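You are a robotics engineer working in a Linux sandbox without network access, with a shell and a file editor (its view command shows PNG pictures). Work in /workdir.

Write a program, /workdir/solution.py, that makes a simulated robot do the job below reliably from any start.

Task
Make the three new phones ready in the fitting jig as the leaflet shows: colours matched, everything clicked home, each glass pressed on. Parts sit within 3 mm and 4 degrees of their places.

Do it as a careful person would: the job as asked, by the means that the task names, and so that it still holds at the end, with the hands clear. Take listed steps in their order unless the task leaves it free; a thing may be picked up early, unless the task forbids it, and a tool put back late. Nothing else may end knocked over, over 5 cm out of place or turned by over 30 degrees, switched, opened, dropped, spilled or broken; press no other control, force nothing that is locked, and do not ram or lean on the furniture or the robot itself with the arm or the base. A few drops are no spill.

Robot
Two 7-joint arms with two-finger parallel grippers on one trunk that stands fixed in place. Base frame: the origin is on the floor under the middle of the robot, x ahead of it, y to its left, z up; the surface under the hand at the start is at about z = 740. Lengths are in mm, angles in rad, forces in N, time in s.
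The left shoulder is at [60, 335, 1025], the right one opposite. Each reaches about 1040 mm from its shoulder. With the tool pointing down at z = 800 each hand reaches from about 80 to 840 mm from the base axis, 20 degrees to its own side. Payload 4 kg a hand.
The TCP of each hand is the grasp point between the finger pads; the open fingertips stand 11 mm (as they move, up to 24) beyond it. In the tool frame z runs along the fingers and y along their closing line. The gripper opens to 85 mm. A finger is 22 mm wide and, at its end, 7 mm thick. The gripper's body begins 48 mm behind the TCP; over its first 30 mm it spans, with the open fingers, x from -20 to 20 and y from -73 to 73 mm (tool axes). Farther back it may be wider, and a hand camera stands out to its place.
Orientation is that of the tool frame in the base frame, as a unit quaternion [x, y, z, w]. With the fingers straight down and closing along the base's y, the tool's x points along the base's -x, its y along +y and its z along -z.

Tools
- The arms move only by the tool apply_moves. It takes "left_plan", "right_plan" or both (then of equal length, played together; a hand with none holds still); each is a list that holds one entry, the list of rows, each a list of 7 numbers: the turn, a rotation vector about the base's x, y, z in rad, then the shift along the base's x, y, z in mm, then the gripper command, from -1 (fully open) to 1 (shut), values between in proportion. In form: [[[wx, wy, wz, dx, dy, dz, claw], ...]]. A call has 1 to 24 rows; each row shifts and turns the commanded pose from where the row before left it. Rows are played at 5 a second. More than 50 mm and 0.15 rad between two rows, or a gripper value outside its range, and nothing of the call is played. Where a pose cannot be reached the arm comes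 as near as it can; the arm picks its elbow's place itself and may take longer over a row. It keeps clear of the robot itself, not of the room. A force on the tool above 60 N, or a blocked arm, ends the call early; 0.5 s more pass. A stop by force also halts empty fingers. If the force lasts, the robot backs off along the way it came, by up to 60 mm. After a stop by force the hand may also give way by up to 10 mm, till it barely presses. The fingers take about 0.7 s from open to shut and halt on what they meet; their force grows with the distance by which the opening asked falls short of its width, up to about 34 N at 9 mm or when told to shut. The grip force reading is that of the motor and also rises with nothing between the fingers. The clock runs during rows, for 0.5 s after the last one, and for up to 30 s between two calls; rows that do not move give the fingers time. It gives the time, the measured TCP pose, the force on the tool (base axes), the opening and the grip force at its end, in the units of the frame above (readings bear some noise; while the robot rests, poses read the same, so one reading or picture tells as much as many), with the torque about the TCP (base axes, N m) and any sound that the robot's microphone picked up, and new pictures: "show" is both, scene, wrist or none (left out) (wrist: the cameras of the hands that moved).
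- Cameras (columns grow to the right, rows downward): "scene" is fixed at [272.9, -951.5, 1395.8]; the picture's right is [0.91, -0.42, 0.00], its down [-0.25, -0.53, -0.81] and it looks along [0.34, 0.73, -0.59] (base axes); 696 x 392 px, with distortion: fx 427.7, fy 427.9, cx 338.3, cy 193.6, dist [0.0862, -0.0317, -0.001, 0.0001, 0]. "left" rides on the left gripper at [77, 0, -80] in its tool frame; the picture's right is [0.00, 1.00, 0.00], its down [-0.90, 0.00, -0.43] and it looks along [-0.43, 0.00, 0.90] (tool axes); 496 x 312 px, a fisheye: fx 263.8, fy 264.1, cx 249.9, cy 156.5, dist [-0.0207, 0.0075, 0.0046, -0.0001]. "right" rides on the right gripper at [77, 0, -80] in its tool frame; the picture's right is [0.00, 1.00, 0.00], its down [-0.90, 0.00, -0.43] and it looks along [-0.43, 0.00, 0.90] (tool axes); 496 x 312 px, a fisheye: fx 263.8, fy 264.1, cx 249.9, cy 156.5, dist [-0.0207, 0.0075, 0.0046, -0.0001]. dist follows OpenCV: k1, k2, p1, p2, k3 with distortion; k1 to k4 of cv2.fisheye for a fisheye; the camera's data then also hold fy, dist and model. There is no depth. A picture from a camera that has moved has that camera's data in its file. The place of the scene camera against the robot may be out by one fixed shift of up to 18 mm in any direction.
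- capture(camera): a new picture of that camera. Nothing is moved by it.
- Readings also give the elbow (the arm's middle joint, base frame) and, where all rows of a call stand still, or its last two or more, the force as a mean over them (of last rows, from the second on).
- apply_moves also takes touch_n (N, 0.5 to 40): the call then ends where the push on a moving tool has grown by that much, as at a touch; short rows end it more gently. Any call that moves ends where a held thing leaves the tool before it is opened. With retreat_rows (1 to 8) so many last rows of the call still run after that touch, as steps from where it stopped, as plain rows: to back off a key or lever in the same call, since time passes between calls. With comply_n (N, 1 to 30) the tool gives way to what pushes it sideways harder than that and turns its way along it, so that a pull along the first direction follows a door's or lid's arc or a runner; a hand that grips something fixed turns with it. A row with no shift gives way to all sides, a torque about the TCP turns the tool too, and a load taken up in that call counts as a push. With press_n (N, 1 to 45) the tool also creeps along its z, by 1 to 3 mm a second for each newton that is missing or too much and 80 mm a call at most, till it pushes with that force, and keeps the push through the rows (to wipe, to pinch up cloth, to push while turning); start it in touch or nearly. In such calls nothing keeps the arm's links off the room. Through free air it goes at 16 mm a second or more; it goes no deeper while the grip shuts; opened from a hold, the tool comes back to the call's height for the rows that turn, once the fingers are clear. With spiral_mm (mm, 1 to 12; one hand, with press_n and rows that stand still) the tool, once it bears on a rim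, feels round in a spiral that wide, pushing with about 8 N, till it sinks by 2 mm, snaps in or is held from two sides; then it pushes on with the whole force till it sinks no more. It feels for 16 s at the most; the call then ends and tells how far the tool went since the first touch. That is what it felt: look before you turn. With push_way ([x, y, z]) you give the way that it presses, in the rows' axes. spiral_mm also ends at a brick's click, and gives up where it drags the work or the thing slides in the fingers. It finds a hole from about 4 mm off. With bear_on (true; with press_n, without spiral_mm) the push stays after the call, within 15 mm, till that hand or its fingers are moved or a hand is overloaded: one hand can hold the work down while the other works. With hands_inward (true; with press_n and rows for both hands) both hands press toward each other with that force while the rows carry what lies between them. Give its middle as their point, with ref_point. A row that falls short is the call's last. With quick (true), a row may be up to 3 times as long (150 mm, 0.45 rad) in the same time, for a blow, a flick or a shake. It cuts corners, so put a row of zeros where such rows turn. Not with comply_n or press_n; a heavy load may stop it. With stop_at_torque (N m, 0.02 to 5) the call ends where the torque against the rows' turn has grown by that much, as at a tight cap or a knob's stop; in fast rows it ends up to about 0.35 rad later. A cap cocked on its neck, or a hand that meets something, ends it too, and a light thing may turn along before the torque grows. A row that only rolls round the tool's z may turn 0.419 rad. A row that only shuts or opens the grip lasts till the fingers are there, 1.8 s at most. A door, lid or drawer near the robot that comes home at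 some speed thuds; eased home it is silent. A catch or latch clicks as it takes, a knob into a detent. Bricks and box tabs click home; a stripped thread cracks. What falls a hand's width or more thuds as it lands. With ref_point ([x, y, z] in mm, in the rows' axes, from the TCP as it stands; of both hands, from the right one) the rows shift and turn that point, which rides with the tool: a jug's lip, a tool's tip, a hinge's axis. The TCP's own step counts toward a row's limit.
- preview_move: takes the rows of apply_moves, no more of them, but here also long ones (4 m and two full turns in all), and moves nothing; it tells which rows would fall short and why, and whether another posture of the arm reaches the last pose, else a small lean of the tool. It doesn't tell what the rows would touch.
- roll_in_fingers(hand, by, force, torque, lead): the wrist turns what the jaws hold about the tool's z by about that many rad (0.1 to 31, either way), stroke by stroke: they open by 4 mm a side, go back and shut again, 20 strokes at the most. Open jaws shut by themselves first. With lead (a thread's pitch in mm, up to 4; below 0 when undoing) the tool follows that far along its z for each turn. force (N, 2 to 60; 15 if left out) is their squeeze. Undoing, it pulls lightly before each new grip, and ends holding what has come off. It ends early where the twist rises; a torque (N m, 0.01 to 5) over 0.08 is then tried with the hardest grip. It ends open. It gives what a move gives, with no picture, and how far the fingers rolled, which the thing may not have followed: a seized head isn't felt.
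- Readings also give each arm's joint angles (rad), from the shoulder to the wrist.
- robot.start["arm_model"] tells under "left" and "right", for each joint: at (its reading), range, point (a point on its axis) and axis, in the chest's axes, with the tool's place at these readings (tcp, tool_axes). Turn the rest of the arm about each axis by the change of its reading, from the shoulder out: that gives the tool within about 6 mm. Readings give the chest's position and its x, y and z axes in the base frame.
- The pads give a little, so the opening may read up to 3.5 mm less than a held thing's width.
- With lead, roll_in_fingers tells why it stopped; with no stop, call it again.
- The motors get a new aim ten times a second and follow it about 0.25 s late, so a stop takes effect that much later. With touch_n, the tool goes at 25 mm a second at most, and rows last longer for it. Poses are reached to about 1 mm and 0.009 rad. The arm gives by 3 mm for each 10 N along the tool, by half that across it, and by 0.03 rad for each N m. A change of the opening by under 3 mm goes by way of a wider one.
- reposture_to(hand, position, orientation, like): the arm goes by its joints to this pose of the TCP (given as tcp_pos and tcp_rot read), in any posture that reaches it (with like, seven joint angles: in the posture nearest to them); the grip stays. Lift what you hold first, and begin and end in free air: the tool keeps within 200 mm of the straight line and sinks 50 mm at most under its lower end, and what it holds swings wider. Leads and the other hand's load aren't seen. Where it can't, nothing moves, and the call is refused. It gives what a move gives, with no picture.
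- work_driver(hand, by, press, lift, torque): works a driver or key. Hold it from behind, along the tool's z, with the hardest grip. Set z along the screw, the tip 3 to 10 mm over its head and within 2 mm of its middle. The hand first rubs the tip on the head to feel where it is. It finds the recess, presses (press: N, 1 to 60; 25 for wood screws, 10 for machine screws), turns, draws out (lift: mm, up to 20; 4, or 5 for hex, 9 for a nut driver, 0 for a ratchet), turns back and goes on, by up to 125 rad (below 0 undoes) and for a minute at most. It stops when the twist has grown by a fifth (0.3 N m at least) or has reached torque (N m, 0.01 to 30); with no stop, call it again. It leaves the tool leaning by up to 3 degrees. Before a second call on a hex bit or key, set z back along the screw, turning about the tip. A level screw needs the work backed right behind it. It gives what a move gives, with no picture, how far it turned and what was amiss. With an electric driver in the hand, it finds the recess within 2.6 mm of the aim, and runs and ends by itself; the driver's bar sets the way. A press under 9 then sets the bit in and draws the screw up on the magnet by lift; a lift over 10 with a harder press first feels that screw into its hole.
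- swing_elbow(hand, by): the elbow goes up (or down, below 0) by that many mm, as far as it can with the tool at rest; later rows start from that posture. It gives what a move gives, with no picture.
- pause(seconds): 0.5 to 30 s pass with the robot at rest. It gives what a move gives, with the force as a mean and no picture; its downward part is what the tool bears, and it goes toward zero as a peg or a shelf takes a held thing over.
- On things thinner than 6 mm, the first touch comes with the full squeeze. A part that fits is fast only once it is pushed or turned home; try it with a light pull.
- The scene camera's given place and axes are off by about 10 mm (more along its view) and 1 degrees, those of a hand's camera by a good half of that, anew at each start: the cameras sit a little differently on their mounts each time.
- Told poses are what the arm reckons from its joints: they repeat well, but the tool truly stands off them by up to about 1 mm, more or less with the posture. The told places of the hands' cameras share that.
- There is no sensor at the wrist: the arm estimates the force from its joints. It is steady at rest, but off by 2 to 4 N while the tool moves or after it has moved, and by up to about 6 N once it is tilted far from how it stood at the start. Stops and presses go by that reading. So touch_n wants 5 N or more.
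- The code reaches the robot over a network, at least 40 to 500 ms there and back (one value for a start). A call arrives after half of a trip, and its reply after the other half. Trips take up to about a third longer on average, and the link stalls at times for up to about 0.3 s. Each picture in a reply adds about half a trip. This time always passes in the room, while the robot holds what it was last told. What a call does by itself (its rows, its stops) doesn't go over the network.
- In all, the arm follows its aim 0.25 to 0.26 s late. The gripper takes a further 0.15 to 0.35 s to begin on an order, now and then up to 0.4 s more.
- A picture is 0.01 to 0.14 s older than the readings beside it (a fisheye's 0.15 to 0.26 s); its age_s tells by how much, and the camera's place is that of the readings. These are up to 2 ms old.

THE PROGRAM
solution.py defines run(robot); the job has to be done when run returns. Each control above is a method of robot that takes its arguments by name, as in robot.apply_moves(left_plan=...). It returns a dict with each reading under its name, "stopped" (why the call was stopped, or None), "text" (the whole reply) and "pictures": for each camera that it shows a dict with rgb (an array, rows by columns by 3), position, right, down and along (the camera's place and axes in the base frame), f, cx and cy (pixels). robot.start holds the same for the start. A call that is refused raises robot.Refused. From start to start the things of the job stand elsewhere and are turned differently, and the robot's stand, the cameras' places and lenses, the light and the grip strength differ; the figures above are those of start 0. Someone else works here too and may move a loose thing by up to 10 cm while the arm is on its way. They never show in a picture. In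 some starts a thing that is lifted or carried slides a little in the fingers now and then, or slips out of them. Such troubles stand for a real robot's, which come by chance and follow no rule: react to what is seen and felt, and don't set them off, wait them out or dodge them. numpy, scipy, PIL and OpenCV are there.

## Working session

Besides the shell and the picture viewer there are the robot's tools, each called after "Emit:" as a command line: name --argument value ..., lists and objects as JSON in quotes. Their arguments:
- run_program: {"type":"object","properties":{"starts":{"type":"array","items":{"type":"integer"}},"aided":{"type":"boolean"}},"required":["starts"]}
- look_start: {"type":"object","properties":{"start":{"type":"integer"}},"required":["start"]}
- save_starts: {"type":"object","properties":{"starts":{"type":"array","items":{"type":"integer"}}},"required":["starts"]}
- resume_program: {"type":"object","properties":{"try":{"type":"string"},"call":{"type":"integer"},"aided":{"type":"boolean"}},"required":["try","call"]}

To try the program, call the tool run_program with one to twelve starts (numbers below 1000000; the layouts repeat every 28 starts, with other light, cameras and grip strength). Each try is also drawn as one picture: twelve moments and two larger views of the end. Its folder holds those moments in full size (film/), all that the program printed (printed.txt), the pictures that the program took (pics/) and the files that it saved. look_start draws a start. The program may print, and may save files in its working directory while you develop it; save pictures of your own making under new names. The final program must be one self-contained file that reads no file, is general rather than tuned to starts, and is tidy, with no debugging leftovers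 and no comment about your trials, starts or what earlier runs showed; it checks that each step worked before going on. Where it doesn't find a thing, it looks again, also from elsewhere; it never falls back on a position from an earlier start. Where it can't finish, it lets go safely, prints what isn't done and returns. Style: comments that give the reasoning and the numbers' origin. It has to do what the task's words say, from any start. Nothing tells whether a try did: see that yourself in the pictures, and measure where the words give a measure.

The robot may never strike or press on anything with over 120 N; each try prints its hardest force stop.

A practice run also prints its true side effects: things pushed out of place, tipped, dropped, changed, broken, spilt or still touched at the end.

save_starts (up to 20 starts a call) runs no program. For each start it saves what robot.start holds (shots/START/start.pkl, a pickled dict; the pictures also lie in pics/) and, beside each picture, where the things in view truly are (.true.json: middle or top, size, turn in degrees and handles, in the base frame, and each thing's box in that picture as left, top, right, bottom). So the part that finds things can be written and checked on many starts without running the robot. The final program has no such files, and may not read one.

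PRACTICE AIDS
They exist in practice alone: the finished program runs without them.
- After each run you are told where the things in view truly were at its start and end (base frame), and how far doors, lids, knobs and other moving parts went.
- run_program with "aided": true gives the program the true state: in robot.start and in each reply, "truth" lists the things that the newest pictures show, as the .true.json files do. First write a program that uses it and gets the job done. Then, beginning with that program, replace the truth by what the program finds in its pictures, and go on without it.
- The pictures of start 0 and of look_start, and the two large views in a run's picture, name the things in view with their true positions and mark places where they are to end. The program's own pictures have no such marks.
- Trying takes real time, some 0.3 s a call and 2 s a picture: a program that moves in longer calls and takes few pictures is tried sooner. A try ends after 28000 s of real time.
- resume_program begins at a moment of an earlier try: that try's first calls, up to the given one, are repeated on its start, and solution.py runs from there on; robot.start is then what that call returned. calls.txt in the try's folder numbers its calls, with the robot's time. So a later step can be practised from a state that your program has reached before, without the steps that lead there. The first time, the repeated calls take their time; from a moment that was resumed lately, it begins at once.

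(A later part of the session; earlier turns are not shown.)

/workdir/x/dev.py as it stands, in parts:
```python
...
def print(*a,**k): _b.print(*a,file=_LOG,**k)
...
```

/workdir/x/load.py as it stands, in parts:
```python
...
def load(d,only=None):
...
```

Emit:
run_program --starts '[112,118,130,129,131,123,125,126]' --aided true

```text
start 112: the program ran to its end; ended at 419 s after 283 calls; force stops 0; side effects: none; picture: runs/028_start112/film.png
truly, at the start (base frame, mm): compact case middle [536.0, 108.0, 743.0], turned -93.0 degrees; screen glass middle [722.0, -382.0, 757.0], turned -91.0 degrees; compact case middle [542.0, 322.0, 743.0], turned -106.0 degrees; screen glass middle [721.0, -462.0, 757.0], turned -91.0 degrees; compact case middle [550.0, 192.0, 743.0], turned -92.0 degrees; screen glass middle [756.0, -567.0, 757.0], turned -71.0 degrees; compact phone middle [715.0, 288.0, 755.0], turned -91.0 degrees; front bumper middle [543.0, -374.0, 754.0], turned -112.0 degrees; strap button middle [594.0, 190.0, 749.0], turned -43.0 degrees; compact phone middle [713.0, 200.0, 755.0], turned -91.0 degrees; front bumper middle [509.0, -457.0, 754.0], turned -112.0 degrees; strap button middle [579.0, -292.0, 747.0], turned 164.0 degrees; compact phone middle [712.0, 112.0, 755.0], turned -91.0 degrees; front bumper middle [475.0, -540.0, 754.0], turned -112.0 degrees; strap button middle [483.0, -225.0, 755.0], turned -146.0 degrees; hand strap middle [622.0, 232.0, 745.0]
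truly, at the end (base frame, mm): compact case middle [536.0, 108.0, 743.0], turned -93.0 degrees; screen glass middle [722.0, -382.0, 757.0], turned -91.0 degrees; compact case middle [542.0, 322.0, 743.0], turned -106.0 degrees; screen glass middle [721.0, -462.0, 757.0], turned -91.0 degrees; compact case middle [550.0, 192.0, 743.0], turned -92.0 degrees; screen glass middle [756.0, -567.0, 757.0], turned -71.0 degrees; compact phone middle [715.0, 288.0, 755.0], turned -91.0 degrees; front bumper middle [543.0, -374.0, 754.0], turned -112.0 degrees; strap button middle [594.0, 190.0, 749.0], turned -43.0 degrees; compact phone middle [713.0, 200.0, 755.0], turned -91.0 degrees; front bumper middle [509.0, -457.0, 754.0], turned -112.0 degrees; strap button middle [694.0, -115.0, 754.0], turned -83.0 degrees; compact phone middle [712.0, 112.0, 755.0], turned -91.0 degrees; front bumper middle [475.0, -540.0, 754.0], turned -112.0 degrees; strap button middle [695.0, -200.0, 754.0], turned -90.0 degrees

start 118: the program ran to its end; ended at 144 s after 92 calls; force stops 0; side effects: none; picture: runs/028_start118/film.png
truly, at the start (base frame, mm): compact case middle [440.0, 192.0, 743.0], turned -85.0 degrees; screen glass middle [712.0, -235.0, 757.0], turned -90.0 degrees; compact case middle [514.0, 418.0, 743.0], turned -80.0 degrees; screen glass middle [712.0, -315.0, 757.0], turned -90.0 degrees; compact case middle [436.0, 307.0, 743.0], turned -79.0 degrees; screen glass middle [730.0, -477.0, 749.0], turned 104.0 degrees; compact phone middle [710.0, 365.0, 755.0], turned -90.0 degrees; front bumper middle [504.0, -250.0, 754.0], turned -90.0 degrees; strap button middle [756.0, -136.0, 747.0], turned -91.0 degrees; compact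 phone middle [710.0, 277.0, 755.0], turned -90.0 degrees; front bumper middle [504.0, -340.0, 754.0], turned -90.0 degrees; strap button middle [754.0, -71.0, 750.0], turned -112.0 degrees; compact phone middle [711.0, 189.0, 755.0], turned -90.0 degrees; front bumper middle [505.0, -430.0, 754.0], turned -90.0 degrees; strap button middle [539.0, 225.0, 750.0], turned -159.0 degrees; hand strap middle [557.0, 177.0, 744.0]
truly, at the end (base frame, mm): compact case middle [440.0, 192.0, 743.0], turned -85.0 degrees; screen glass middle [712.0, -235.0, 757.0], turned -90.0 degrees; compact case middle [514.0, 418.0, 743.0], turned -80.0 degrees; screen glass middle [712.0, -315.0, 757.0], turned -90.0 degrees; compact case middle [436.0, 307.0, 743.0], turned -79.0 degrees; screen glass middle [730.0, -477.0, 749.0], turned 104.0 degrees; compact phone middle [710.0, 365.0, 755.0], turned -90.0 degrees; front bumper middle [504.0, -250.0, 754.0], turned -90.0 degrees; strap button middle [756.0, -136.0, 747.0], turned -91.0 degrees; compact phone middle [710.0, 277.0, 755.0], turned -90.0 degrees; front bumper middle [504.0, -340.0, 754.0], turned -90.0 degrees; strap button middle [754.0, -71.0, 750.0], turned -112.0 degrees; compact phone middle [711.0, 189.0, 755.0], turned -90.0 degrees; front bumper middle [505.0, -430.0, 754.0], turned -90.0 degrees; strap button middle [539.0, 225.0, 750.0], turned -159.0 degrees; bumper rest middle [504.0, -340.0, 745.0], turned -90.0 degrees

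start 130: the program ran to its end; ended at 4706 s after 2634 calls; force stops 0; side effects: none; picture: runs/028_start130/film.png
truly, at the start (base frame, mm): compact case middle [611.0, 189.0, 743.0], turned -89.0 degrees; screen glass middle [745.0, -214.0, 758.0], turned -13.0 degrees; compact case middle [523.0, 393.0, 743.0], turned -97.0 degrees; screen glass middle [765.0, -335.0, 757.0], turned -90.0 degrees; compact case middle [588.0, 286.0, 743.0], turned -82.0 degrees; screen glass middle [830.0, -488.0, 749.0], turned -47.0 degrees; compact phone middle [758.0, 374.0, 755.0], turned -87.0 degrees; front bumper middle [568.0, -233.0, 754.0], turned -103.0 degrees; strap button middle [556.0, 173.0, 749.0], turned -138.0 degrees; compact phone middle [762.0, 286.0, 755.0], turned -87.0 degrees; front bumper middle [549.0, -321.0, 754.0], turned -103.0 degrees; strap button middle [769.0, 118.0, 747.0], turned -126.0 degrees; compact phone middle [766.0, 198.0, 755.0], turned -87.0 degrees; front bumper middle [529.0, -409.0, 754.0], turned -103.0 degrees; strap button middle [650.0, 251.0, 747.0], turned 88.0 degrees; hand strap middle [637.0, 211.0, 754.0]
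truly, at the end (base frame, mm): compact case middle [628.0, 85.0, 755.0], turned -90.0 degrees; screen glass middle [622.0, 85.0, 771.0], turned -90.0 degrees; compact case middle [629.0, -15.0, 755.0], turned -90.0 degrees; screen glass middle [622.0, -15.0, 771.0], turned 90.0 degrees; compact case middle [630.0, -115.0, 755.0], turned -90.0 degrees; screen glass middle [622.0, -116.0, 771.0], turned 90.0 degrees; compact phone middle [622.0, -115.0, 758.0], turned -90.0 degrees; front bumper middle [621.0, 85.0, 762.0], turned -90.0 degrees; strap button middle [759.0, 37.0, 747.0], turned 96.0 degrees; compact phone middle [622.0, -15.0, 758.0], turned -90.0 degrees; front bumper middle [622.0, -15.0, 762.0], turned -90.0 degrees; strap button middle [694.0, -3.0, 763.0], turned -99.0 degrees; compact phone middle [621.0, 85.0, 758.0], turned -90.0 degrees; front bumper middle [622.0, -115.0, 762.0], turned 90.0 degrees; strap button middle [694.0, -103.0, 763.0], turned -10.0 degrees; bumper rest middle [549.0, -321.0, 745.0], turned -103.0 degrees

start 129: the program ran to its end; ended at 2126 s after 1243 calls; force stops 0; side effects: none; picture: runs/028_start129/film.png
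truly, at the start (base frame, mm): compact case middle [519.0, 145.0, 743.0], turned -90.0 degrees; screen glass middle [700.0, -316.0, 757.0], turned -91.0 degrees; compact case middle [505.0, 354.0, 743.0], turned -106.0 degrees; screen glass middle [699.0, -396.0, 757.0], turned -91.0 degrees; compact case middle [475.0, 237.0, 743.0], turned -100.0 degrees; screen glass middle [775.0, -494.0, 756.0], turned -87.0 degrees; compact phone middle [712.0, 323.0, 755.0], turned -90.0 degrees; front bumper middle [406.0, -263.0, 754.0], turned -68.0 degrees; strap button middle [619.0, 130.0, 750.0], turned 179.0 degrees; compact phone middle [712.0, 235.0, 755.0], turned -90.0 degrees; front bumper middle [439.0, -347.0, 754.0], turned -68.0 degrees; strap button middle [553.0, 141.0, 749.0], turned 76.0 degrees; compact phone middle [712.0, 147.0, 755.0], turned -90.0 degrees; front bumper middle [473.0, -431.0, 754.0], turned -68.0 degrees; strap button middle [555.0, 90.0, 755.0], turned 10.0 degrees; hand strap middle [555.0, 116.0, 750.0]
truly, at the end (base frame, mm): compact case middle [579.0, 35.0, 755.0], turned -89.0 degrees; screen glass middle [572.0, 35.0, 771.0], turned 90.0 degrees; compact case middle [580.0, -65.0, 755.0], turned -90.0 degrees; screen glass middle [574.0, -65.0, 771.0], turned 90.0 degrees; compact case middle [580.0, -165.0, 755.0], turned -90.0 degrees; screen glass middle [573.0, -165.0, 771.0], turned 90.0 degrees; compact phone middle [573.0, -165.0, 758.0], turned -91.0 degrees; front bumper middle [572.0, 35.0, 762.0], turned -89.0 degrees; strap button middle [643.0, 48.0, 763.0], turned -76.0 degrees; compact phone middle [573.0, -65.0, 758.0], turned -90.0 degrees; front bumper middle [573.0, -65.0, 762.0], turned -90.0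 degrees; strap button middle [645.0, -53.0, 763.0], turned -84.0 degrees; compact phone middle [572.0, 35.0, 758.0], turned -89.0 degrees; front bumper middle [573.0, -165.0, 762.0], turned -90.0 degrees; strap button middle [645.0, -154.0, 763.0], turned -91.0 degrees; bumper rest middle [439.0, -347.0, 745.0], turned -68.0 degrees

start 131: the program ran to its end; ended at 1014 s after 551 calls; force stops 0; side effects: none; picture: runs/028_start131/film.png
truly, at the start (base frame, mm): compact case middle [529.0, 142.0, 743.0], turned -88.0 degrees; screen glass middle [756.0, -304.0, 757.0], turned 75.0 degrees; compact case middle [484.0, 354.0, 743.0], turned -112.0 degrees; screen glass middle [746.0, -389.0, 757.0], turned -90.0 degrees; compact case middle [599.0, 238.0, 743.0], turned -91.0 degrees; screen glass middle [810.0, -529.0, 754.0], turned -46.0 degrees; compact phone middle [761.0, 354.0, 755.0], turned -88.0 degrees; front bumper middle [526.0, -308.0, 754.0], turned -96.0 degrees; strap button middle [639.0, 238.0, 749.0], turned 72.0 degrees; compact phone middle [765.0, 266.0, 755.0], turned -88.0 degrees; front bumper middle [518.0, -397.0, 754.0], turned -96.0 degrees; strap button middle [801.0, -220.0, 750.0], turned -82.0 degrees; compact phone middle [768.0, 178.0, 755.0], turned -88.0 degrees; front bumper middle [509.0, -487.0, 754.0], turned -96.0 degrees; strap button middle [469.0, 131.0, 752.0], turned -62.0 degrees; hand strap middle [512.0, 115.0, 749.0]
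truly, at the end (base frame, mm): compact case middle [630.0, 35.0, 755.0], turned -90.0 degrees; screen glass middle [623.0, 34.0, 771.0], turned -89.0 degrees; compact case middle [630.0, -65.0, 755.0], turned -90.0 degrees; screen glass middle [623.0, -64.0, 771.0], turned 91.0 degrees; compact case middle [630.0, -165.0, 755.0], turned -89.0 degrees; screen glass middle [623.0, -164.0, 771.0], turned 91.0 degrees; compact phone middle [623.0, -165.0, 758.0], turned -89.0 degrees; front bumper middle [623.0, 35.0, 762.0], turned 91.0 degrees; strap button middle [695.0, 47.0, 763.0], turned -88.0 degrees; compact phone middle [622.0, -65.0, 758.0], turned -89.0 degrees; front bumper middle [622.0, -65.0, 762.0], turned 91.0 degrees; strap button middle [694.0, -52.0, 763.0], turned -108.0 degrees; compact phone middle [623.0, 35.0, 758.0], turned -90.0 degrees; front bumper middle [623.0, -165.0, 762.0], turned 91.0 degrees; strap button middle [695.0, -152.0, 763.0], turned -92.0 degrees; bumper rest middle [518.0, -397.0, 745.0], turned -96.0 degrees

start 123: the program ran to its end; ended at 1035 s after 557 calls; force stops 0; side effects: none; picture: runs/028_start123/film.png
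truly, at the start (base frame, mm): compact case middle [595.0, 135.0, 743.0], turned -85.0 degrees; screen glass middle [762.0, -257.0, 757.0], turned 79.0 degrees; compact case middle [535.0, 324.0, 743.0], turned -83.0 degrees; screen glass middle [745.0, -338.0, 757.0], turned -89.0 degrees; compact case middle [595.0, 223.0, 743.0], turned -89.0 degrees; screen glass middle [785.0, -458.0, 757.0], turned -98.0 degrees; compact phone middle [762.0, 323.0, 755.0], turned -90.0 degrees; front bumper middle [562.0, -272.0, 754.0], turned -112.0 degrees; strap button middle [716.0, -104.0, 750.0], turned -24.0 degrees; compact phone middle [762.0, 235.0, 755.0], turned -90.0 degrees; front bumper middle [528.0, -355.0, 754.0], turned -112.0 degrees; strap button middle [546.0, 97.0, 751.0], turned 171.0 degrees; compact phone middle [762.0, 147.0, 755.0], turned -90.0 degrees; front bumper middle [495.0, -439.0, 754.0], turned -112.0 degrees; strap button middle [491.0, -57.0, 750.0], turned 16.0 degrees; hand strap middle [477.0, -8.0, 744.0]
truly, at the end (base frame, mm): compact case middle [630.0, 35.0, 755.0], turned -89.0 degrees; screen glass middle [623.0, 34.0, 771.0], turned 91.0 degrees; compact case middle [629.0, -65.0, 755.0], turned -90.0 degrees; screen glass middle [622.0, -65.0, 771.0], turned 91.0 degrees; compact case middle [630.0, -165.0, 755.0], turned -90.0 degrees; screen glass middle [623.0, -165.0, 771.0], turned 90.0 degrees; compact phone middle [623.0, -165.0, 758.0], turned -90.0 degrees; front bumper middle [623.0, 35.0, 762.0], turned -89.0 degrees; strap button middle [695.0, 48.0, 763.0], turned -83.0 degrees; compact phone middle [622.0, -65.0, 758.0], turned -89.0 degrees; front bumper middle [622.0, -65.0, 762.0], turned -89.0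 degrees; strap button middle [694.0, -53.0, 763.0], turned -83.0 degrees; compact phone middle [623.0, 35.0, 758.0], turned -89.0 degrees; front bumper middle [623.0, -165.0, 762.0], turned 90.0 degrees; strap button middle [695.0, -153.0, 763.0], turned -89.0 degrees; bumper rest middle [528.0, -355.0, 745.0], turned -112.0 degrees

start 125: the program ran to its end; ended at 139 s after 92 calls; force stops 0; side effects: none; picture: runs/028_start125/film.png
truly, at the start (base frame, mm): compact case middle [558.0, 198.0, 743.0], turned -90.0 degrees; screen glass middle [690.0, -213.0, 757.0], turned -89.0 degrees; compact case middle [501.0, 394.0, 743.0], turned -65.0 degrees; screen glass middle [685.0, -318.0, 757.0], turned 145.0 degrees; compact case middle [559.0, 285.0, 743.0], turned -90.0 degrees; screen glass middle [685.0, -477.0, 755.0], turned 169.0 degrees; compact phone middle [719.0, 378.0, 755.0], turned -91.0 degrees; front bumper middle [454.0, -258.0, 754.0], turned -77.0 degrees; strap button middle [878.0, -279.0, 750.0], turned -177.0 degrees; compact phone middle [718.0, 290.0, 755.0], turned -91.0 degrees; front bumper middle [474.0, -346.0, 754.0], turned -77.0 degrees; strap button middle [475.0, -122.0, 750.0], turned 42.0 degrees; compact phone middle [716.0, 202.0, 755.0], turned -91.0 degrees; front bumper middle [494.0, -434.0, 754.0], turned -77.0 degrees; strap button middle [411.0, 13.0, 750.0], turned 17.0 degrees; hand strap middle [440.0, -84.0, 744.0]
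truly, at the end (base frame, mm): compact case middle [558.0, 198.0, 743.0], turned -90.0 degrees; screen glass middle [690.0, -213.0, 757.0], turned -89.0 degrees; compact case middle [501.0, 394.0, 743.0], turned -65.0 degrees; screen glass middle [685.0, -318.0, 757.0], turned 145.0 degrees; compact case middle [559.0, 285.0, 743.0], turned -90.0 degrees; screen glass middle [685.0, -477.0, 755.0], turned 169.0 degrees; compact phone middle [719.0, 378.0, 755.0], turned -91.0 degrees; front bumper middle [454.0, -258.0, 754.0], turned -77.0 degrees; strap button middle [878.0, -279.0, 750.0], turned -177.0 degrees; compact phone middle [718.0, 290.0, 755.0], turned -91.0 degrees; front bumper middle [474.0, -346.0, 754.0], turned -77.0 degrees; strap button middle [475.0, -122.0, 750.0], turned 42.0 degrees; compact phone middle [716.0, 202.0, 755.0], turned -91.0 degrees; front bumper middle [494.0, -434.0, 754.0], turned -77.0 degrees; strap button middle [411.0, 13.0, 750.0], turned 17.0 degrees; bumper rest middle [474.0, -346.0, 745.0], turned -77.0 degrees

start 126: the program ran to its end; ended at 925 s after 553 calls; force stops 0; side effects: none; picture: runs/028_start126/film.png
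truly, at the start (base frame, mm): compact case middle [585.0, 195.0, 743.0], turned -86.0 degrees; screen glass middle [683.0, -499.0, 749.0], turned 85.0 degrees; compact case middle [571.0, 384.0, 743.0], turned -93.0 degrees; screen glass middle [753.0, -249.0, 757.0], turned 101.0 degrees; compact case middle [575.0, 280.0, 743.0], turned -89.0 degrees; screen glass middle [740.0, -390.0, 757.0], turned -11.0 degrees; compact phone middle [762.0, 373.0, 755.0], turned -90.0 degrees; front bumper middle [523.0, -241.0, 754.0], turned -106.0 degrees; strap button middle [816.0, -161.0, 750.0], turned 26.0 degrees; compact phone middle [762.0, 285.0, 755.0], turned -90.0 degrees; front bumper middle [498.0, -327.0, 754.0], turned -106.0 degrees; strap button middle [729.0, 36.0, 754.0], turned -1.0 degrees; compact phone middle [762.0, 197.0, 755.0], turned -90.0 degrees; front bumper middle [474.0, -414.0, 754.0], turned -106.0 degrees; strap button middle [632.0, -246.0, 750.0], turned -43.0 degrees; phone rest middle [762.0, 285.0, 745.0], turned -90.0 degrees
truly, at the end (base frame, mm): compact case middle [630.0, 85.0, 755.0], turned -91.0 degrees; screen glass middle [624.0, -115.0, 771.0], turned -90.0 degrees; compact case middle [629.0, -15.0, 755.0], turned -90.0 degrees; screen glass middle [623.0, 85.0, 771.0], turned -91.0 degrees; compact case middle [630.0, -115.0, 755.0], turned -91.0 degrees; screen glass middle [622.0, -15.0, 771.0], turned -91.0 degrees; compact phone middle [623.0, -115.0, 758.0], turned -91.0 degrees; front bumper middle [623.0, 85.0, 762.0], turned 89.0 degrees; strap button middle [695.0, 96.0, 763.0], turned -104.0 degrees; compact phone middle [622.0, -15.0, 758.0], turned -90.0 degrees; front bumper middle [622.0, -15.0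, 762.0], turned -90.0 degrees; strap button middle [694.0, -4.0, 763.0], turned -100.0 degrees; compact phone middle [623.0, 85.0, 758.0], turned -91.0 degrees; front bumper middle [623.0, -115.0, 762.0], turned 90.0 degrees; strap button middle [695.0, -104.0, 763.0], turned -87.0 degrees; bumper rest middle [498.0, -327.0, 745.0], turned -106.0 degrees
```

```bash
cd /workdir && for s in 112 118 125; do echo "=== $s"; ls runs/028_start$s | grep -v '^p[0-9]' | tr '\n' ' '; echo; cat runs/028_start$s/printed.txt | tail -20; echo '--- log'; grep -v "stops so far" runs/028_start$s/log.txt | tail -12 | cut -c1-250; echo '--- calls'; tail -3 runs/028_start$s/calls.txt | cut -c1-200; done; dmesg 2>/dev/null | tail -20; free -m
```

```text
=== 112
calls.txt film film.png log.txt pics printed.txt solution.py 
--- log
Not done: the blue case of the blue bay is not fitted.
Not done: the phone of the blue bay is not fitted.
Not done: the bumper of the blue bay is not fitted.
Not done: the glass of the blue bay is not fitted.
Not done: the green case of the green bay is not fitted.
Not done: the phone of the green bay is not fitted.
Not done: the bumper of the green bay is not fitted.
Not done: the glass of the green bay is not fitted.
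Not done: the pink strap's button is not pinned.
Not done: the blue strap's button is not pinned.
Not done: the green strap's button is not pinned.
END t 418.7 pics 35 wall 782 cpu 50
--- calls
281 416.4 s apply_moves
282 417.3 s apply_moves
283 418.7 s pause
=== 118
calls.txt film film.png log.txt pics printed.txt solution.py 
--- log
Not done: the blue case of the blue bay is not fitted.
Not done: the phone of the blue bay is not fitted.
Not done: the bumper of the blue bay is not fitted.
Not done: the glass of the blue bay is not fitted.
Not done: the green case of the green bay is not fitted.
Not done: the phone of the green bay is not fitted.
Not done: the bumper of the green bay is not fitted.
Not done: the glass of the green bay is not fitted.
Not done: the pink strap's button is not pinned.
Not done: the blue strap's button is not pinned.
Not done: the green strap's button is not pinned.
END t 143.8 pics 36 wall 268 cpu 3
--- calls
90 139.4 s apply_moves
91 142.6 s apply_moves
92 143.8 s pause
=== 125
calls.txt film film.png log.txt pics printed.txt solution.py 
--- log
Not done: the blue case of the blue bay is not fitted.
Not done: the phone of the blue bay is not fitted.
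Not done: the bumper of the blue bay is not fitted.
Not done: the glass of the blue bay is not fitted.
Not done: the green case of the green bay is not fitted.
Not done: the phone of the green bay is not fitted.
Not done: the bumper of the green bay is not fitted.
Not done: the glass of the green bay is not fitted.
Not done: the pink strap's button is not pinned.
Not done: the blue strap's button is not pinned.
Not done: the green strap's button is not pinned.
END t 139.3 pics 36 wall 262 cpu 2
--- calls
90 134.4 s apply_moves
91 138.2 s apply_moves
92 139.3 s pause
               total        used        free      shared  buff/cache   available
Mem:            3984         366        3408          13         451        3618
Swap:              0           0           0
```

```bash
cd /workdir && for s in 118 125; do echo "=== $s"; grep -v "stops so far" runs/028_start$s/log.txt | grep -v "Not done" | head -30 | cut -c1-250; done; echo "=== 112"; grep -v "stops so far" runs/028_start112/log.txt | grep -v "Not done" | head -90 | cut -c1-220; for s in 112 118 130 129 131 123 125 126; do tail -1 runs/028_start$s/log.txt; done
```

```text
=== 118
      >> l t 43.0 [ 533.5   63.4 1000.8] ['left hand out of reach, approached as far as the arm can: row 12 (row 12: joint 1 at its end (1 is at the shoulder); short by 16.0 mm and 0.017 rad)']
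Setback: the left hand fell short of its goal (None).
      >> l t 43.9 [ 533.8   64.4 1009.1] ['left hand out of reach, approached as far as the arm can: row 1 (row 1: joint 1 at its end (1 is at the shoulder); short by 7.0 mm and 0.0 rad)']
      >> l t 89.1 [ 533.5   61.3 1001.2] ['left hand out of reach, approached as far as the arm can: row 12 (row 12: joint 1 at its end (1 is at the shoulder); short by 15.0 mm and 0.017 rad)']
Setback: the left hand fell short of its goal (None).
      >> l t 90.2 [ 532.5   63.3 1015.6] ['left hand out of reach, approached as far as the arm can: row 2 (row 2: joint 1 at its end (1 is at the shoulder); short by 15.0 mm and 0.0 rad)']
      >> l t 137.6 [ 533.    62.9 1001.6] ['left hand out of reach, approached as far as the arm can: row 12 (row 12: joint 1 at its end (1 is at the shoulder); short by 15.0 mm and 0.017 rad)']
Setback: the left hand fell short of its goal (None).
      >> l t 139.4 [ 533.9   64.  1016.7] ['left hand out of reach, approached as far as the arm can: row 2 (row 2: joint 1 at its end (1 is at the shoulder); short by 15.0 mm and 0.0 rad)']
END t 143.8 pics 36 wall 268 cpu 3
=== 125
      >> l t 41.9 [ 534.5   61.8 1002. ] ['left hand out of reach, approached as far as the arm can: row 12 (row 12: joint 1 at its end (1 is at the shoulder); short by 14.0 mm and 0.017 rad)']
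Setback: the left hand fell short of its goal (None).
      >> l t 42.7 [ 534.9   62.3 1011. ] ['left hand out of reach, approached as far as the arm can: row 1 (row 1: joint 1 at its end (1 is at the shoulder); short by 6.0 mm and 0.0 rad)']
      >> l t 87.0 [ 533.9   61.7 1000.5] ['left hand out of reach, approached as far as the arm can: row 12 (row 12: joint 1 at its end (1 is at the shoulder); short by 15.0 mm and 0.017 rad)']
Setback: the left hand fell short of its goal (None).
      >> l t 88.0 [ 534.5   63.3 1015.8] ['left hand out of reach, approached as far as the arm can: row 2 (row 2: joint 1 at its end (1 is at the shoulder); short by 15.0 mm and 0.0 rad)']
      >> l t 133.3 [ 534.1   62.2 1001.6] ['left hand out of reach, approached as far as the arm can: row 12 (row 12: joint 1 at its end (1 is at the shoulder); short by 13.0 mm and 0.017 rad)']
Setback: the left hand fell short of its goal (None).
      >> l t 134.4 [ 536.5   64.  1017.4] ['left hand out of reach, approached as far as the arm can: row 2 (row 2: joint 1 at its end (1 is at the shoulder); short by 14.0 mm and 0.017 rad)']
END t 139.3 pics 36 wall 262 cpu 2
=== 112
== park green t=85.9 pic 24
   p24 button score 0.51 near [ 508. -230.] [ 483.2 -225.5  758.6] y-60.6 t11.6| true-est [-0.8  0.6 -0.7] yaw -56 tilt 9
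   plan right pick 10 put 7 goal [ 694.2 -199.9  757. ] y0.0 t0.0
   took w13.6
   hole at [0.5 0.2 0.3]
   release [ 694.6 -199.7  757.3] y0.1 t0.2 F [-2.7, -0.2, 2.0] w13.6->56.0 joints 0
   p28 button score 0.61 near [ 694.6 -199.7] [ 694.5 -200.6  757.9] y15.0 t2.9| true-est [ 0.4  0.7 -0.9] yaw 0 tilt 0
== park blue t=170.6 pic 31
   p31 button score 0.60 near [ 577. -293.] [ 577.1 -292.6  748.8] y-97.2 t48.1| true-est [-0.2  0.2  0.3] yaw 254 tilt 53
   plan right pick 33 put 14 goal [ 694.2 -114.9  757. ] y0.0 t0.0
   took w13.6
   hole at [-0.2 -1.3  0.3]
   release [ 694.  -116.2  757.3] y-0.1 t0.2 F [-2.4, -1.3, 1.8] w13.6->56.0 joints 0
      >> r t 234.1 [700.5 -84.8 822.6] ['right hand out of reach, approached as far as the arm can: row 1 (row 1: joint 7 at its end (1 is at the shoulder); short by 3.0 mm and 0.122 rad)']
Setback: the right hand fell short of its goal (None).
      >> r t 235.1 [700.4 -85.6 832.2] ['right hand out of reach, approached as far as the arm can: row 1 (row 1: joint 7 at its end (1 is at the shoulder); short by 6.0 mm and 0.0 rad)']
== park blue t=235.1 pic 35
      >> r t 237.2 [699.9 -87.  831.8] ['right hand out of reach, approached as far as the arm can: row 1 (row 1: joint 7 at its end (1 is at the shoulder); short by 3.0 mm and 0.122 rad)']
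Setback: the right hand fell short of its goal (None).
      >> r t 238.2 [700.4 -87.7 840.2] ['right hand out of reach, approached as far as the arm can: row 1 (row 1: joint 7 at its end (1 is at the shoulder); short by 6.0 mm and 0.0 rad)']
== park blue t=238.2 pic 35
      >> r t 240.2 [700.3 -89.  841. ] ['right hand out of reach, approached as far as the arm can: row 1 (row 1: joint 7 at its end (1 is at the shoulder); short by 3.0 mm and 0.122 rad)']
Setback: the right hand fell short of its goal (None).
      >> r t 241.2 [700.3 -89.8 848.9] ['right hand out of reach, approached as far as the arm can: row 1 (row 1: joint 7 at its end (1 is at the shoulder); short by 7.0 mm and 0.0 rad)']
== park blue t=241.2 pic 35
      >> r t 243.3 [699.7 -90.8 848.5] ['right hand out of reach, approached as far as the arm can: row 1 (row 1: joint 7 at its end (1 is at the shoulder); short by 3.0 mm and 0.122 rad)']
Setback: the right hand fell short of its goal (None).
      >> r t 244.3 [700.2 -92.  856.5] ['right hand out of reach, approached as far as the arm can: row 1 (row 1: joint 7 at its end (1 is at the shoulder); short by 7.0 mm and 0.0 rad)']
== park blue t=244.3 pic 35
      >> r t 246.3 [699.9 -93.  856.5] ['right hand out of reach, approached as far as the arm can: row 1 (row 1: joint 7 at its end (1 is at the shoulder); short by 4.0 mm and 0.122 rad)']
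Setback: the right hand fell short of its goal (None).
      >> r t 247.3 [699.8 -94.9 864.7] ['right hand out of reach, approached as far as the arm can: row 1 (row 1: joint 7 at its end (1 is at the shoulder); short by 7.0 mm and 0.0 rad)']
== park blue t=247.3 pic 35
      >> r t 249.3 [699.1 -95.6 863.7] ['right hand out of reach, approached as far as the arm can: row 1 (row 1: joint 7 at its end (1 is at the shoulder); short by 4.0 mm and 0.122 rad)']
Setback: the right hand fell short of its goal (None).
      >> r t 250.3 [699.1 -97.  871.4] ['right hand out of reach, approached as far as the arm can: row 1 (row 1: joint 7 at its end (1 is at the shoulder); short by 8.0 mm and 0.0 rad)']
== park blue t=250.3 pic 35
      >> r t 252.3 [698.6 -97.5 871.3] ['right hand out of reach, approached as far as the arm can: row 1 (row 1: joint 7 at its end (1 is at the shoulder); short by 4.0 mm and 0.122 rad)']
Setback: the right hand fell short of its goal (None).
      >> r t 253.3 [699.3 -99.1 878.7] ['right hand out of reach, approached as far as the arm can: row 1 (row 1: joint 7 at its end (1 is at the shoulder); short by 8.0 mm and 0.0 rad)']
== park blue t=253.3 pic 35
      >> r t 255.3 [ 699.  -100.3  877.7] ['right hand out of reach, approached as far as the arm can: row 1 (row 1: joint 7 at its end (1 is at the shoulder); short by 4.0 mm and 0.122 rad)']
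Setback: the right hand fell short of its goal (None).
      >> r t 256.3 [ 699.  -101.3  885.2] ['right hand out of reach, approached as far as the arm can: row 1 (row 1: joint 7 at its end (1 is at the shoulder); short by 8.0 mm and 0.0 rad)']
== park pink t=256.3 pic 35
      >> r t 258.0 [ 698.7 -102.6  892.4] ['right hand out of reach, approached as far as the arm can: row 1 (row 1: joint 7 at its end (1 is at the shoulder); short by 8.0 mm and 0.0 rad)']
Setback: the right hand fell short of its goal (None).
      >> r t 259.1 [ 698.9 -104.1  899.2] ['right hand out of reach, approached as far as the arm can: row 1 (row 1: joint 7 at its end (1 is at the shoulder); short by 8.0 mm and 0.0 rad)']
== park pink t=259.1 pic 35
      >> r t 261.0 [ 690.8 -115.   901.5] ['right hand out of reach, approached as far as the arm can: row 1 (row 1: joint 7 at its end (1 is at the shoulder); short by 26.0 mm and 0.087 rad)']
Setback: the right hand fell short of its goal (None).
      >> r t 262.0 [ 691.2 -116.2  908.6] ['right hand out of reach, approached as far as the arm can: row 1 (row 1: joint 7 at its end (1 is at the shoulder); short by 8.0 mm and 0.017 rad)']
== park pink t=262.0 pic 35
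      >> r t 263.8 [ 685.1 -125.4  909.7] ['right hand out of reach, approached as far as the arm can: row 1 (row 1: joint 7 at its end (1 is at the shoulder); short by 27.0 mm and 0.105 rad)']
Setback: the right hand fell short of its goal (None).
      >> r t 265.0 [ 685.1 -127.3  916.9] ['right hand out of reach, approached as far as the arm can: row 1 (row 1: joint 7 at its end (1 is at the shoulder); short by 8.0 mm and 0.017 rad)']
== park pink t=265.0 pic 35
      >> r t 266.7 [ 681.1 -133.   917.4] ['right hand out of reach, approached as far as the arm can: row 1 (row 1: joint 7 at its end (1 is at the shoulder); short by 30.0 mm and 0.105 rad)']
Setback: the right hand fell short of its goal (None).
      >> r t 267.8 [ 681.3 -135.1  924.2] ['right hand out of reach, approached as far as the arm can: row 1 (row 1: joint 7 at its end (1 is at the shoulder); short by 8.0 mm and 0.017 rad)']
== park pink t=267.8 pic 35
      >> r t 269.5 [ 677.1 -140.6  924.8] ['right hand out of reach, approached as far as the arm can: row 1 (row 1: joint 7 at its end (1 is at the shoulder); short by 29.0 mm and 0.105 rad)']
Setback: the right hand fell short of its goal (None).
      >> r t 270.5 [ 677.3 -143.   931.8] ['right hand out of reach, approached as far as the arm can: row 1 (row 1: joint 7 at its end (1 is at the shoulder); short by 8.0 mm and 0.017 rad)']
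== park pink t=270.5 pic 35
      >> r t 272.1 [ 673.5 -148.6  932.5] ['right hand out of reach, approached as far as the arm can: row 1 (row 1: joint 7 at its end (1 is at the shoulder); short by 29.0 mm and 0.105 rad)']
Setback: the right hand fell short of its goal (None).
      >> r t 273.2 [ 673.6 -150.3  939.5] ['right hand out of reach, approached as far as the arm can: row 1 (row 1: joint 7 at its end (1 is at the shoulder); short by 8.0 mm and 0.017 rad)']
== park pink t=273.2 pic 35
      >> r t 274.9 [ 669.9 -154.9  939. ] ['right hand out of reach, approached as far as the arm can: row 1 (row 1: joint 7 at its end (1 is at the shoulder); short by 30.0 mm and 0.105 rad)']
Setback: the right hand fell short of its goal (None).
      >> r t 275.9 [ 670.1 -157.3  946. ] ['right hand out of reach, approached as far as the arm can: row 1 (row 1: joint 7 at its end (1 is at the shoulder); short by 9.0 mm and 0.017 rad)']
== park pink t=275.9 pic 35
      >> r t 277.6 [ 667.4 -161.2  946.9] ['right hand out of reach, approached as far as the arm can: row 1 (row 1: joint 7 at its end (1 is at the shoulder); short by 29.0 mm and 0.105 rad)']
Setback: the right hand fell short of its goal (None).
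      >> r t 278.6 [ 667.6 -163.2  953.1] ['right hand out of reach, approached as far as the arm can: row 1 (row 1: joint 7 at its end (1 is at the shoulder); short by 9.0 mm and 0.017 rad)']
== pink case -> pink t=278.6 pic 35
      >> r t 280.6 [ 666.5 -162.8  952.7] ['right hand out of reach, approached as far as the arm can: row 1 (row 1: joint 7 at its end (1 is at the shoulder); short by 17.0 mm and 0.122 rad)']
Setback: the right hand fell short of its goal (None).
      >> r t 281.6 [ 665.7 -163.2  956.5] ['right hand out of reach, approached as far as the arm can: row 1 (row 1: joint 7 at its end (1 is at the shoulder); short by 11.0 mm and 0.0 rad)']
== pink case -> pink t=281.6 pic 35
      >> r t 283.8 [ 665.1 -162.8  956.6] ['right hand out of reach, approached as far as the arm can: row 1 (row 1: joint 7 at its end (1 is at the shoulder); short by 17.0 mm and 0.122 rad)']
Setback: the right hand fell short of its goal (None).
      >> r t 284.8 [ 665.7 -164.3  960.9] ['right hand out of reach, approached as far as the arm can: row 1 (row 1: joint 7 at its end (1 is at the shoulder); short by 11.0 mm and 0.0 rad)']
== pink case -> pink t=284.8 pic 35
      >> r t 286.9 [ 664.5 -163.8  959.7] ['right hand out of reach, approached as far as the arm can: row 1 (row 1: joint 7 at its end (1 is at the shoulder); short by 17.0 mm and 0.122 rad)']
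Setback: the right hand fell short of its goal (None).
      >> r t 288.1 [ 664.1 -164.6  964.1] ['right hand out of reach, approached as far as the arm can: row 1 (row 1: joint 7 at its end (1 is at the shoulder); short by 11.0 mm and 0.0 rad)']
== pink case -> pink t=288.1 pic 35
      >> r t 290.2 [ 663.3 -164.1  963.1] ['right hand out of reach, approached as far as the arm can: row 1 (row 1: joint 7 at its end (1 is at the shoulder); short by 17.0 mm and 0.122 rad)']
END t 418.7 pics 35 wall 782 cpu 50
END t 143.8 pics 36 wall 268 cpu 3
END t 4705.5 pics 453 wall 11490 cpu 292
END t 2126.4 pics 227 wall 5114 cpu 135
END t 1013.7 pics 132 wall 2086 cpu 82
END t 1035.2 pics 129 wall 2073 cpu 76
END t 139.3 pics 36 wall 262 cpu 2
END t 924.5 pics 129 wall 1950 cpu 76
```

```bash
cd /workdir && cat > t30.py <<'EOF'
import pickle,sys,glob,numpy as np
np.set_printoptions(precision=2,suppress=True,linewidth=200)
d=sys.argv[1]; rng=range(int(sys.argv[2]),int(sys.argv[3]))
for n in rng:
    try: p=pickle.load(open(f'runs/{d}/p{n:03d}.pkl','rb'))
    except FileNotFoundError: break
    r=p['reading']; s=p['side']
    o='left' if s=='right' else 'right'
    print(n,s[0],r['time'],np.array(r[s+'_tcp_pos']).round(),np.array(r[s+'_joint angles']),np.array(r[s+'_elbow']),'| other',np.array(r[o+'_joint angles']))
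EOF
python3 t30.py 028_start118 0 14; echo; python3 t30.py 028_start125 0 2; echo;  python3 t30.py 028_start112 0 36; python3 - <<'EOF'
import pickle,glob,numpy as np
s=pickle.load(open(sorted(glob.glob('/workdir/shots/*/start.pkl'))[0],'rb'))
import pprint; pprint.pprint(s['arm_model'],width=200)
EOF
```

```text
0 r 3.9 [ 568.  -31. 1002.] [ 0.34  0.76 -0.46  0.94  0.31  1.5   2.44] [ 334.  -238.3 1330.9] | other [ 1.58 -0.88  1.29  1.86  0.83  1.59  2.04]
1 r 6.1 [603.  12. 842.] [ 0.4   1.01 -0.42  0.95  0.37  1.24  2.39] [ 390. -197. 1250.] | other [ 1.58 -0.88  1.29  1.86  0.83  1.59  2.04]
2 r 7.8 [613. -77. 813.] [ 0.23  0.97 -0.43  1.16  0.39  1.09  2.47] [ 397.  -255.9 1266. ] | other [ 1.58 -0.88  1.29  1.86  0.83  1.59  2.04]
3 r 10.7 [587. -64. 862.] [ 0.37  0.83 -0.19  1.21  0.15  1.11  1.57] [ 351.1 -222.1 1308.9] | other [ 1.58 -0.88  1.29  1.86  0.83  1.59  2.04]
4 r 13.6 [568. -65. 862.] [ 0.51  0.78  0.07  1.29 -0.06  1.07  0.61] [ 322.1 -189.2 1322.9] | other [ 1.58 -0.88  1.29  1.86  0.83  1.59  2.04]
5 r 16.5 [545. -94. 822.] [ 0.64  0.78  0.33  1.48 -0.29  0.92 -0.23] [ 302.1 -156.  1322.1] | other [ 1.58 -0.88  1.29  1.86  0.83  1.59  2.04]
6 r 18.2 [553.   7. 852.] [ 0.76  0.86  0.34  1.2  -0.28  1.13 -0.41] [ 296.1 -112.9 1297. ] | other [ 1.58 -0.88  1.29  1.86  0.83  1.59  2.04]
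7 r 27.0 [434. -20. 940.] [ 0.43  0.55 -0.42  1.53  0.24  1.11  2.25] [ 259. -246. 1386.] | other [ 1.58 -0.88  1.29  1.86  0.83  1.59  2.04]
8 r 29.1 [ 433. -240.  939.] [-0.1   0.34 -0.44  1.86  0.17  0.98  2.73] [ 196.  -350.  1421.9] | other [ 1.58 -0.88  1.29  1.86  0.83  1.59  2.04]
9 r 31.4 [ 434. -467.  940.] [-0.51  0.34 -0.2   1.82  0.08  0.99  2.92] [ 179.  -402.1 1422.1] | other [ 1.58 -0.88  1.29  1.86  0.83  1.59  2.04]
10 r 34.0 [ 715. -496.  940.] [-0.28  1.04 -0.16  0.5   0.14  1.6   2.95] [ 406.  -436.8 1238. ] | other [ 1.58 -0.88  1.29  1.86  0.83  1.59  2.04]
11 r 36.4 [ 712. -260.  940.] [ 0.03  0.96 -0.24  0.68  0.2   1.51  2.92] [ 405. -324. 1266.] | other [ 1.58 -0.88  1.29  1.86  0.83  1.59  2.04]
12 r 50.5 [ 568.  -30. 1001.] [ 0.35  0.76 -0.45  0.93  0.31  1.5   2.43] [ 334.  -237.8 1330.1] | other [ 1.64 -0.99  1.2   1.86  0.9   1.71  1.93]
13 r 52.5 [602.  16. 842.] [ 0.41  1.02 -0.41  0.94  0.37  1.25  2.39] [ 389.  -192.9 1248.9] | other [ 1.64 -0.99  1.2   1.86  0.9   1.71  1.93]

0 r 3.5 [ 568.  -30. 1002.] [ 0.3   0.78 -0.56  0.93  0.38  1.51  2.4 ] [ 342.  -247.9 1325.9] | other [ 1.58 -0.87  1.3   1.86  0.83  1.58  2.04]
1 r 5.4 [596.  13. 841.] [ 0.37  1.02 -0.51  0.98  0.45  1.24  2.33] [ 394.  -207.1 1248.9] | other [ 1.58 -0.87  1.3   1.86  0.83  1.58  2.04]

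0 r 4.5 [ 568.  -30. 1002.] [ 0.3   0.78 -0.56  0.94  0.38  1.51  2.4 ] [ 341.4 -248.9 1327. ] | other [-1.11  0.22 -0.65  1.82  0.14  1.15  2.85]
1 r 6.8 [592. -90. 842.] [ 0.16  0.9  -0.53  1.25  0.45  1.11  2.42] [ 384.  -282.9 1288.8] | other [-1.11  0.22 -0.65  1.82  0.14  1.15  2.85]
2 r 9.1 [ 601. -178.  811.] [-0.    0.9  -0.52  1.37  0.49  1.    2.52] [ 388.1 -337.1 1288. ] | other [-1.11  0.22 -0.65  1.82  0.14  1.15  2.85]
3 r 12.5 [ 577. -167.  863.] [ 0.14  0.74 -0.29  1.41  0.23  1.02  1.67] [ 340.8 -295.9 1335.9] | other [-1.11  0.22 -0.65  1.82  0.14  1.15  2.85]
4 r 15.8 [ 556. -167.  861.] [ 0.3   0.68 -0.02  1.5   0.01  0.96  0.72] [ 314.9 -255.9 1351.1] | other [-1.11  0.22 -0.65  1.82  0.14  1.15  2.85]
5 r 19.0 [ 533. -196.  822.] [ 0.44  0.69  0.27  1.66 -0.23  0.82 -0.07] [ 306.1 -219.  1348. ] | other [-1.11  0.22 -0.65  1.82  0.14  1.15  2.85]
6 r 21.2 [543. -95. 852.] [ 0.61  0.73  0.28  1.46 -0.22  0.98 -0.27] [ 294.  -172.8 1337. ] | other [-1.11  0.22 -0.65  1.82  0.14  1.15  2.85]
7 r 30.8 [434. -20. 939.] [ 0.36  0.57 -0.54  1.52  0.31  1.13  2.18] [ 273.  -256.9 1380.1] | other [-1.11  0.22 -0.65  1.82  0.14  1.15  2.85]
8 r 33.2 [ 432. -241.  940.] [-0.19  0.35 -0.55  1.85  0.21  0.99  2.7 ] [ 199.  -363.  1421.2] | other [-1.1   0.22 -0.65  1.82  0.14  1.15  2.85]
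9 r 35.9 [ 434. -467.  940.] [-0.59  0.35 -0.32  1.82  0.13  0.99  2.87] [ 175.1 -415.1 1420.1] | other [-1.11  0.22 -0.65  1.82  0.14  1.15  2.85]
10 r 38.9 [ 713. -496.  940.] [-0.32  1.04 -0.29  0.53  0.25  1.59  2.92] [ 402.  -448.  1239.9] | other [-1.11  0.22 -0.65  1.82  0.14  1.15  2.85]
11 r 41.7 [ 713. -260.  940.] [ 0.    0.98 -0.35  0.67  0.29  1.53  2.88] [ 408.  -335.1 1261.9] | other [-1.11  0.22 -0.65  1.82  0.14  1.15  2.85]
12 l 49.2 [ 568.  -30. 1001.] [ 0.4   0.91 -0.73  0.73  0.56  1.64  2.28] [ 366.   209.1 1286.1] | other [-0.81  0.18 -0.29  1.82  0.05  1.15  2.95]
13 l 51.5 [587. -28. 842.] [ 0.33  1.06 -0.71  0.97  0.63  1.29  2.23] [ 407.9  216.9 1232.9] | other [-0.81  0.18 -0.29  1.83  0.05  1.15  2.95]
14 l 53.5 [ 595. -117.  812.] [ 0.54  1.25 -0.67  0.58  0.63  1.43  2.25] [ 404.  131. 1162.] | other [-0.81  0.18 -0.29  1.83  0.05  1.15  2.95]
15 l 56.6 [574. -71. 862.] [ 0.48  1.04 -0.52  0.86  0.46  1.34  1.26] [ 382.9  168.8 1241. ] | other [-0.81  0.18 -0.29  1.83  0.05  1.15  2.95]
16 l 59.9 [550. -71. 862.] [ 0.55  0.96 -0.33  0.97  0.28  1.25  0.21] [ 354.8  155.  1269. ] | other [-0.81  0.18 -0.29  1.83  0.05  1.15  2.95]
17 l 63.2 [ 528. -133.  822.] [ 0.75  1.04 -0.08  0.87  0.08  1.23 -0.81] [ 330.    86.8 1236.8] | other [-0.81  0.18 -0.29  1.83  0.05  1.15  2.95]
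18 l 65.3 [538. -34. 853.] [ 0.61  0.86 -0.09  1.17  0.08  1.11 -0.7 ] [ 325.   153.1 1300. ] | other [-0.81  0.18 -0.29  1.82  0.05  1.15  2.95]
19 l 74.3 [434. 428. 939.] [-0.9   0.45 -0.89  1.85  0.4   1.03  2.6 ] [ 163.9  473.9 1405.9] | other [-0.81  0.18 -0.29  1.82  0.05  1.15  2.95]
20 l 77.1 [433. 200. 940.] [-0.34  0.5  -0.97  1.81  0.47  1.08  2.34] [ 244.9  403.9 1396. ] | other [-0.81  0.18 -0.28  1.83  0.05  1.15  2.95]
21 l 80.5 [714. 429. 940.] [-0.33  1.05 -0.72  0.62  0.6   1.6   2.79] [ 401.2  454.  1238. ] | other [-0.81  0.18 -0.29  1.83  0.05  1.15  2.95]
22 l 83.2 [712. 200. 940.] [ 0.02  1.06 -0.75  0.6   0.64  1.61  2.73] [ 426.   329.8 1233.1] | other [-0.81  0.18 -0.29  1.83  0.05  1.15  2.95]
23 l 85.9 [704.  14. 952.] [ 0.3   1.07 -0.71  0.55  0.64  1.49  2.5 ] [ 411.9  228.9 1232.1] | other [-0.81  0.18 -0.28  1.83  0.05  1.15  2.95]
24 r 124.5 [ 534. -165.  817.] [ 0.07  0.77 -0.44  1.6   0.4   0.87  2.48] [ 350.1 -316.1 1329.9] | other [-1.23  0.25 -0.81  1.81  0.19  1.16  2.79]
25 r 126.7 [ 534. -295.  817.] [-0.22  0.72 -0.45  1.72  0.41  0.8   2.72] [ 326.9 -395.9 1343.1] | other [-1.23  0.25 -0.81  1.81  0.2   1.16  2.79]
26 r 128.6 [ 578. -230.  817.] [-0.07  0.81 -0.45  1.51  0.41  0.92  2.63] [ 361.9 -357.  1316.1] | other [-1.25  0.26 -0.85  1.81  0.21  1.16  2.78]
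27 r 138.7 [ 481. -223.  800.] [ 0.59  0.63  0.32  1.96 -0.03  0.51  0.54] [ 269.  -194.9 1363.8] | other [-1.25  0.26 -0.85  1.81  0.21  1.16  2.78]
28 r 166.5 [ 721. -134.  816.] [ 0.21  1.16 -0.28  0.65  0.26  1.35  2.77] [ 437.9 -256.  1194.1] | other [-1.25  0.26 -0.85  1.81  0.21  1.16  2.78]
29 r 168.8 [ 721. -265.  817.] [ 0.01  1.08 -0.26  0.84  0.24  1.24  2.93] [ 429.8 -334.1 1225.3] | other [-1.25  0.26 -0.85  1.81  0.21  1.16  2.78]
30 r 170.6 [ 759. -200.  823.] [ 0.11  1.15 -0.26  0.66  0.25  1.27  2.86] [ 441.9 -294.  1198.8] | other [-1.25  0.26 -0.85  1.81  0.21  1.16  2.78]
31 r 176.4 [ 607. -230.  818.] [-0.01  0.84 -0.34  1.4   0.3   0.96  2.67] [ 372. -338. 1307.] | other [-1.25  0.26 -0.85  1.81  0.21  1.16  2.78]
32 r 179.3 [ 600. -359.  817.] [-0.26  0.82 -0.36  1.46  0.33  0.93  2.88] [ 354.  -415.1 1314.1] | other [-1.25  0.26 -0.85  1.81  0.21  1.16  2.78]
33 r 181.8 [ 646. -299.  817.] [-0.13  0.91 -0.36  1.26  0.33  1.03  2.8 ] [ 387.1 -376.9 1285.9] | other [-1.25  0.26 -0.85  1.81  0.21  1.16  2.78]
34 r 200.7 [ 567. -293.  789.] [ 0.34  0.71  0.44  2.23 -2.35  0.48 -0.73] [ 323.  -245.1 1342. ] | other [-1.25  0.26 -0.85  1.81  0.21  1.16  2.78]
{'left': {'at': [-0.07103, 0.4585, -0.54018, 1.46869, 0.23998, 1.28055, 2.64836],
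          'axis': [[0.0, 0.0, -1.0], [-0.071, 0.9975, 0.0], [0.4415, 0.0314, 0.8967], [0.3991, 0.8882, -0.2277], [0.8444, -0.4528, -0.2862], [0.4726, 0.8813, 0.0001], [0.0001, 0.0, -1.0]],
          'point': [[60.0, 330.0, -128.4], [59.6, 335.4, 0.0], [152.1, 348.3, 188.7], [242.4, 349.3, 378.8], [415.8, 249.2, 320.5], [505.2, 201.1, 290.2], [505.1, 201.0, 122.8]],
          'range': [[-3.05433, 3.05433], [-2.19911, 2.19911], [-3.05433, 3.05433], [0.03491, 2.53073], [-3.05433, 3.05433], [-2.04204, 2.04204], [-3.05433, 3.05433]],
          'slides': [False, False, False, False, False, False, False],
          'tcp': [505.2, 201.0, -19.3],
          'tool_axes': [[-1.0, -0.001, -0.0001], [-0.001, 1.0, 0.0], [0.0001, 0.0, -1.0]]},
 'right': {'at': [-0.11327, 0.58224, -0.78173, 1.40377, 0.4112, 1.32244, 2.45655],
           'axis': [[0.0, 0.0, 1.0], [0.1131, 0.9936, 0.0], [-0.5463, 0.0622, -0.8353], [-0.5044, 0.7717, 0.3874], [-0.7502, -0.6138, 0.2459], [-0.6333, 0.7739, -0.0001], [0.0001, 0.0001, 1.0]],
           'point': [[60.0, -330.0, -128.4], [59.4, -335.3, 0.0], [173.6, -354.8, 175.7], [285.3, -362.9, 353.9], [438.5, -230.1, 305.1], [517.8, -164.9, 279.1], [517.7, -164.8, 111.6]],
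           'range': [[-3.05433, 3.05433], [-2.19911, 2.19911], [-3.05433, 3.05433], [0.03491, 2.53073], [-3.05433, 3.05433], [-2.04204, 2.04204], [-3.05433, 3.05433]],
           'slides': [False, False, False, False, False, False, False],
           'tcp': [517.7, -164.8, -30.4],
           'tool_axes': [[-1.0, -0.0007, 0.0001], [-0.0007, 1.0, -0.0001], [-0.0001, -0.0001, -1.0]]}}
```

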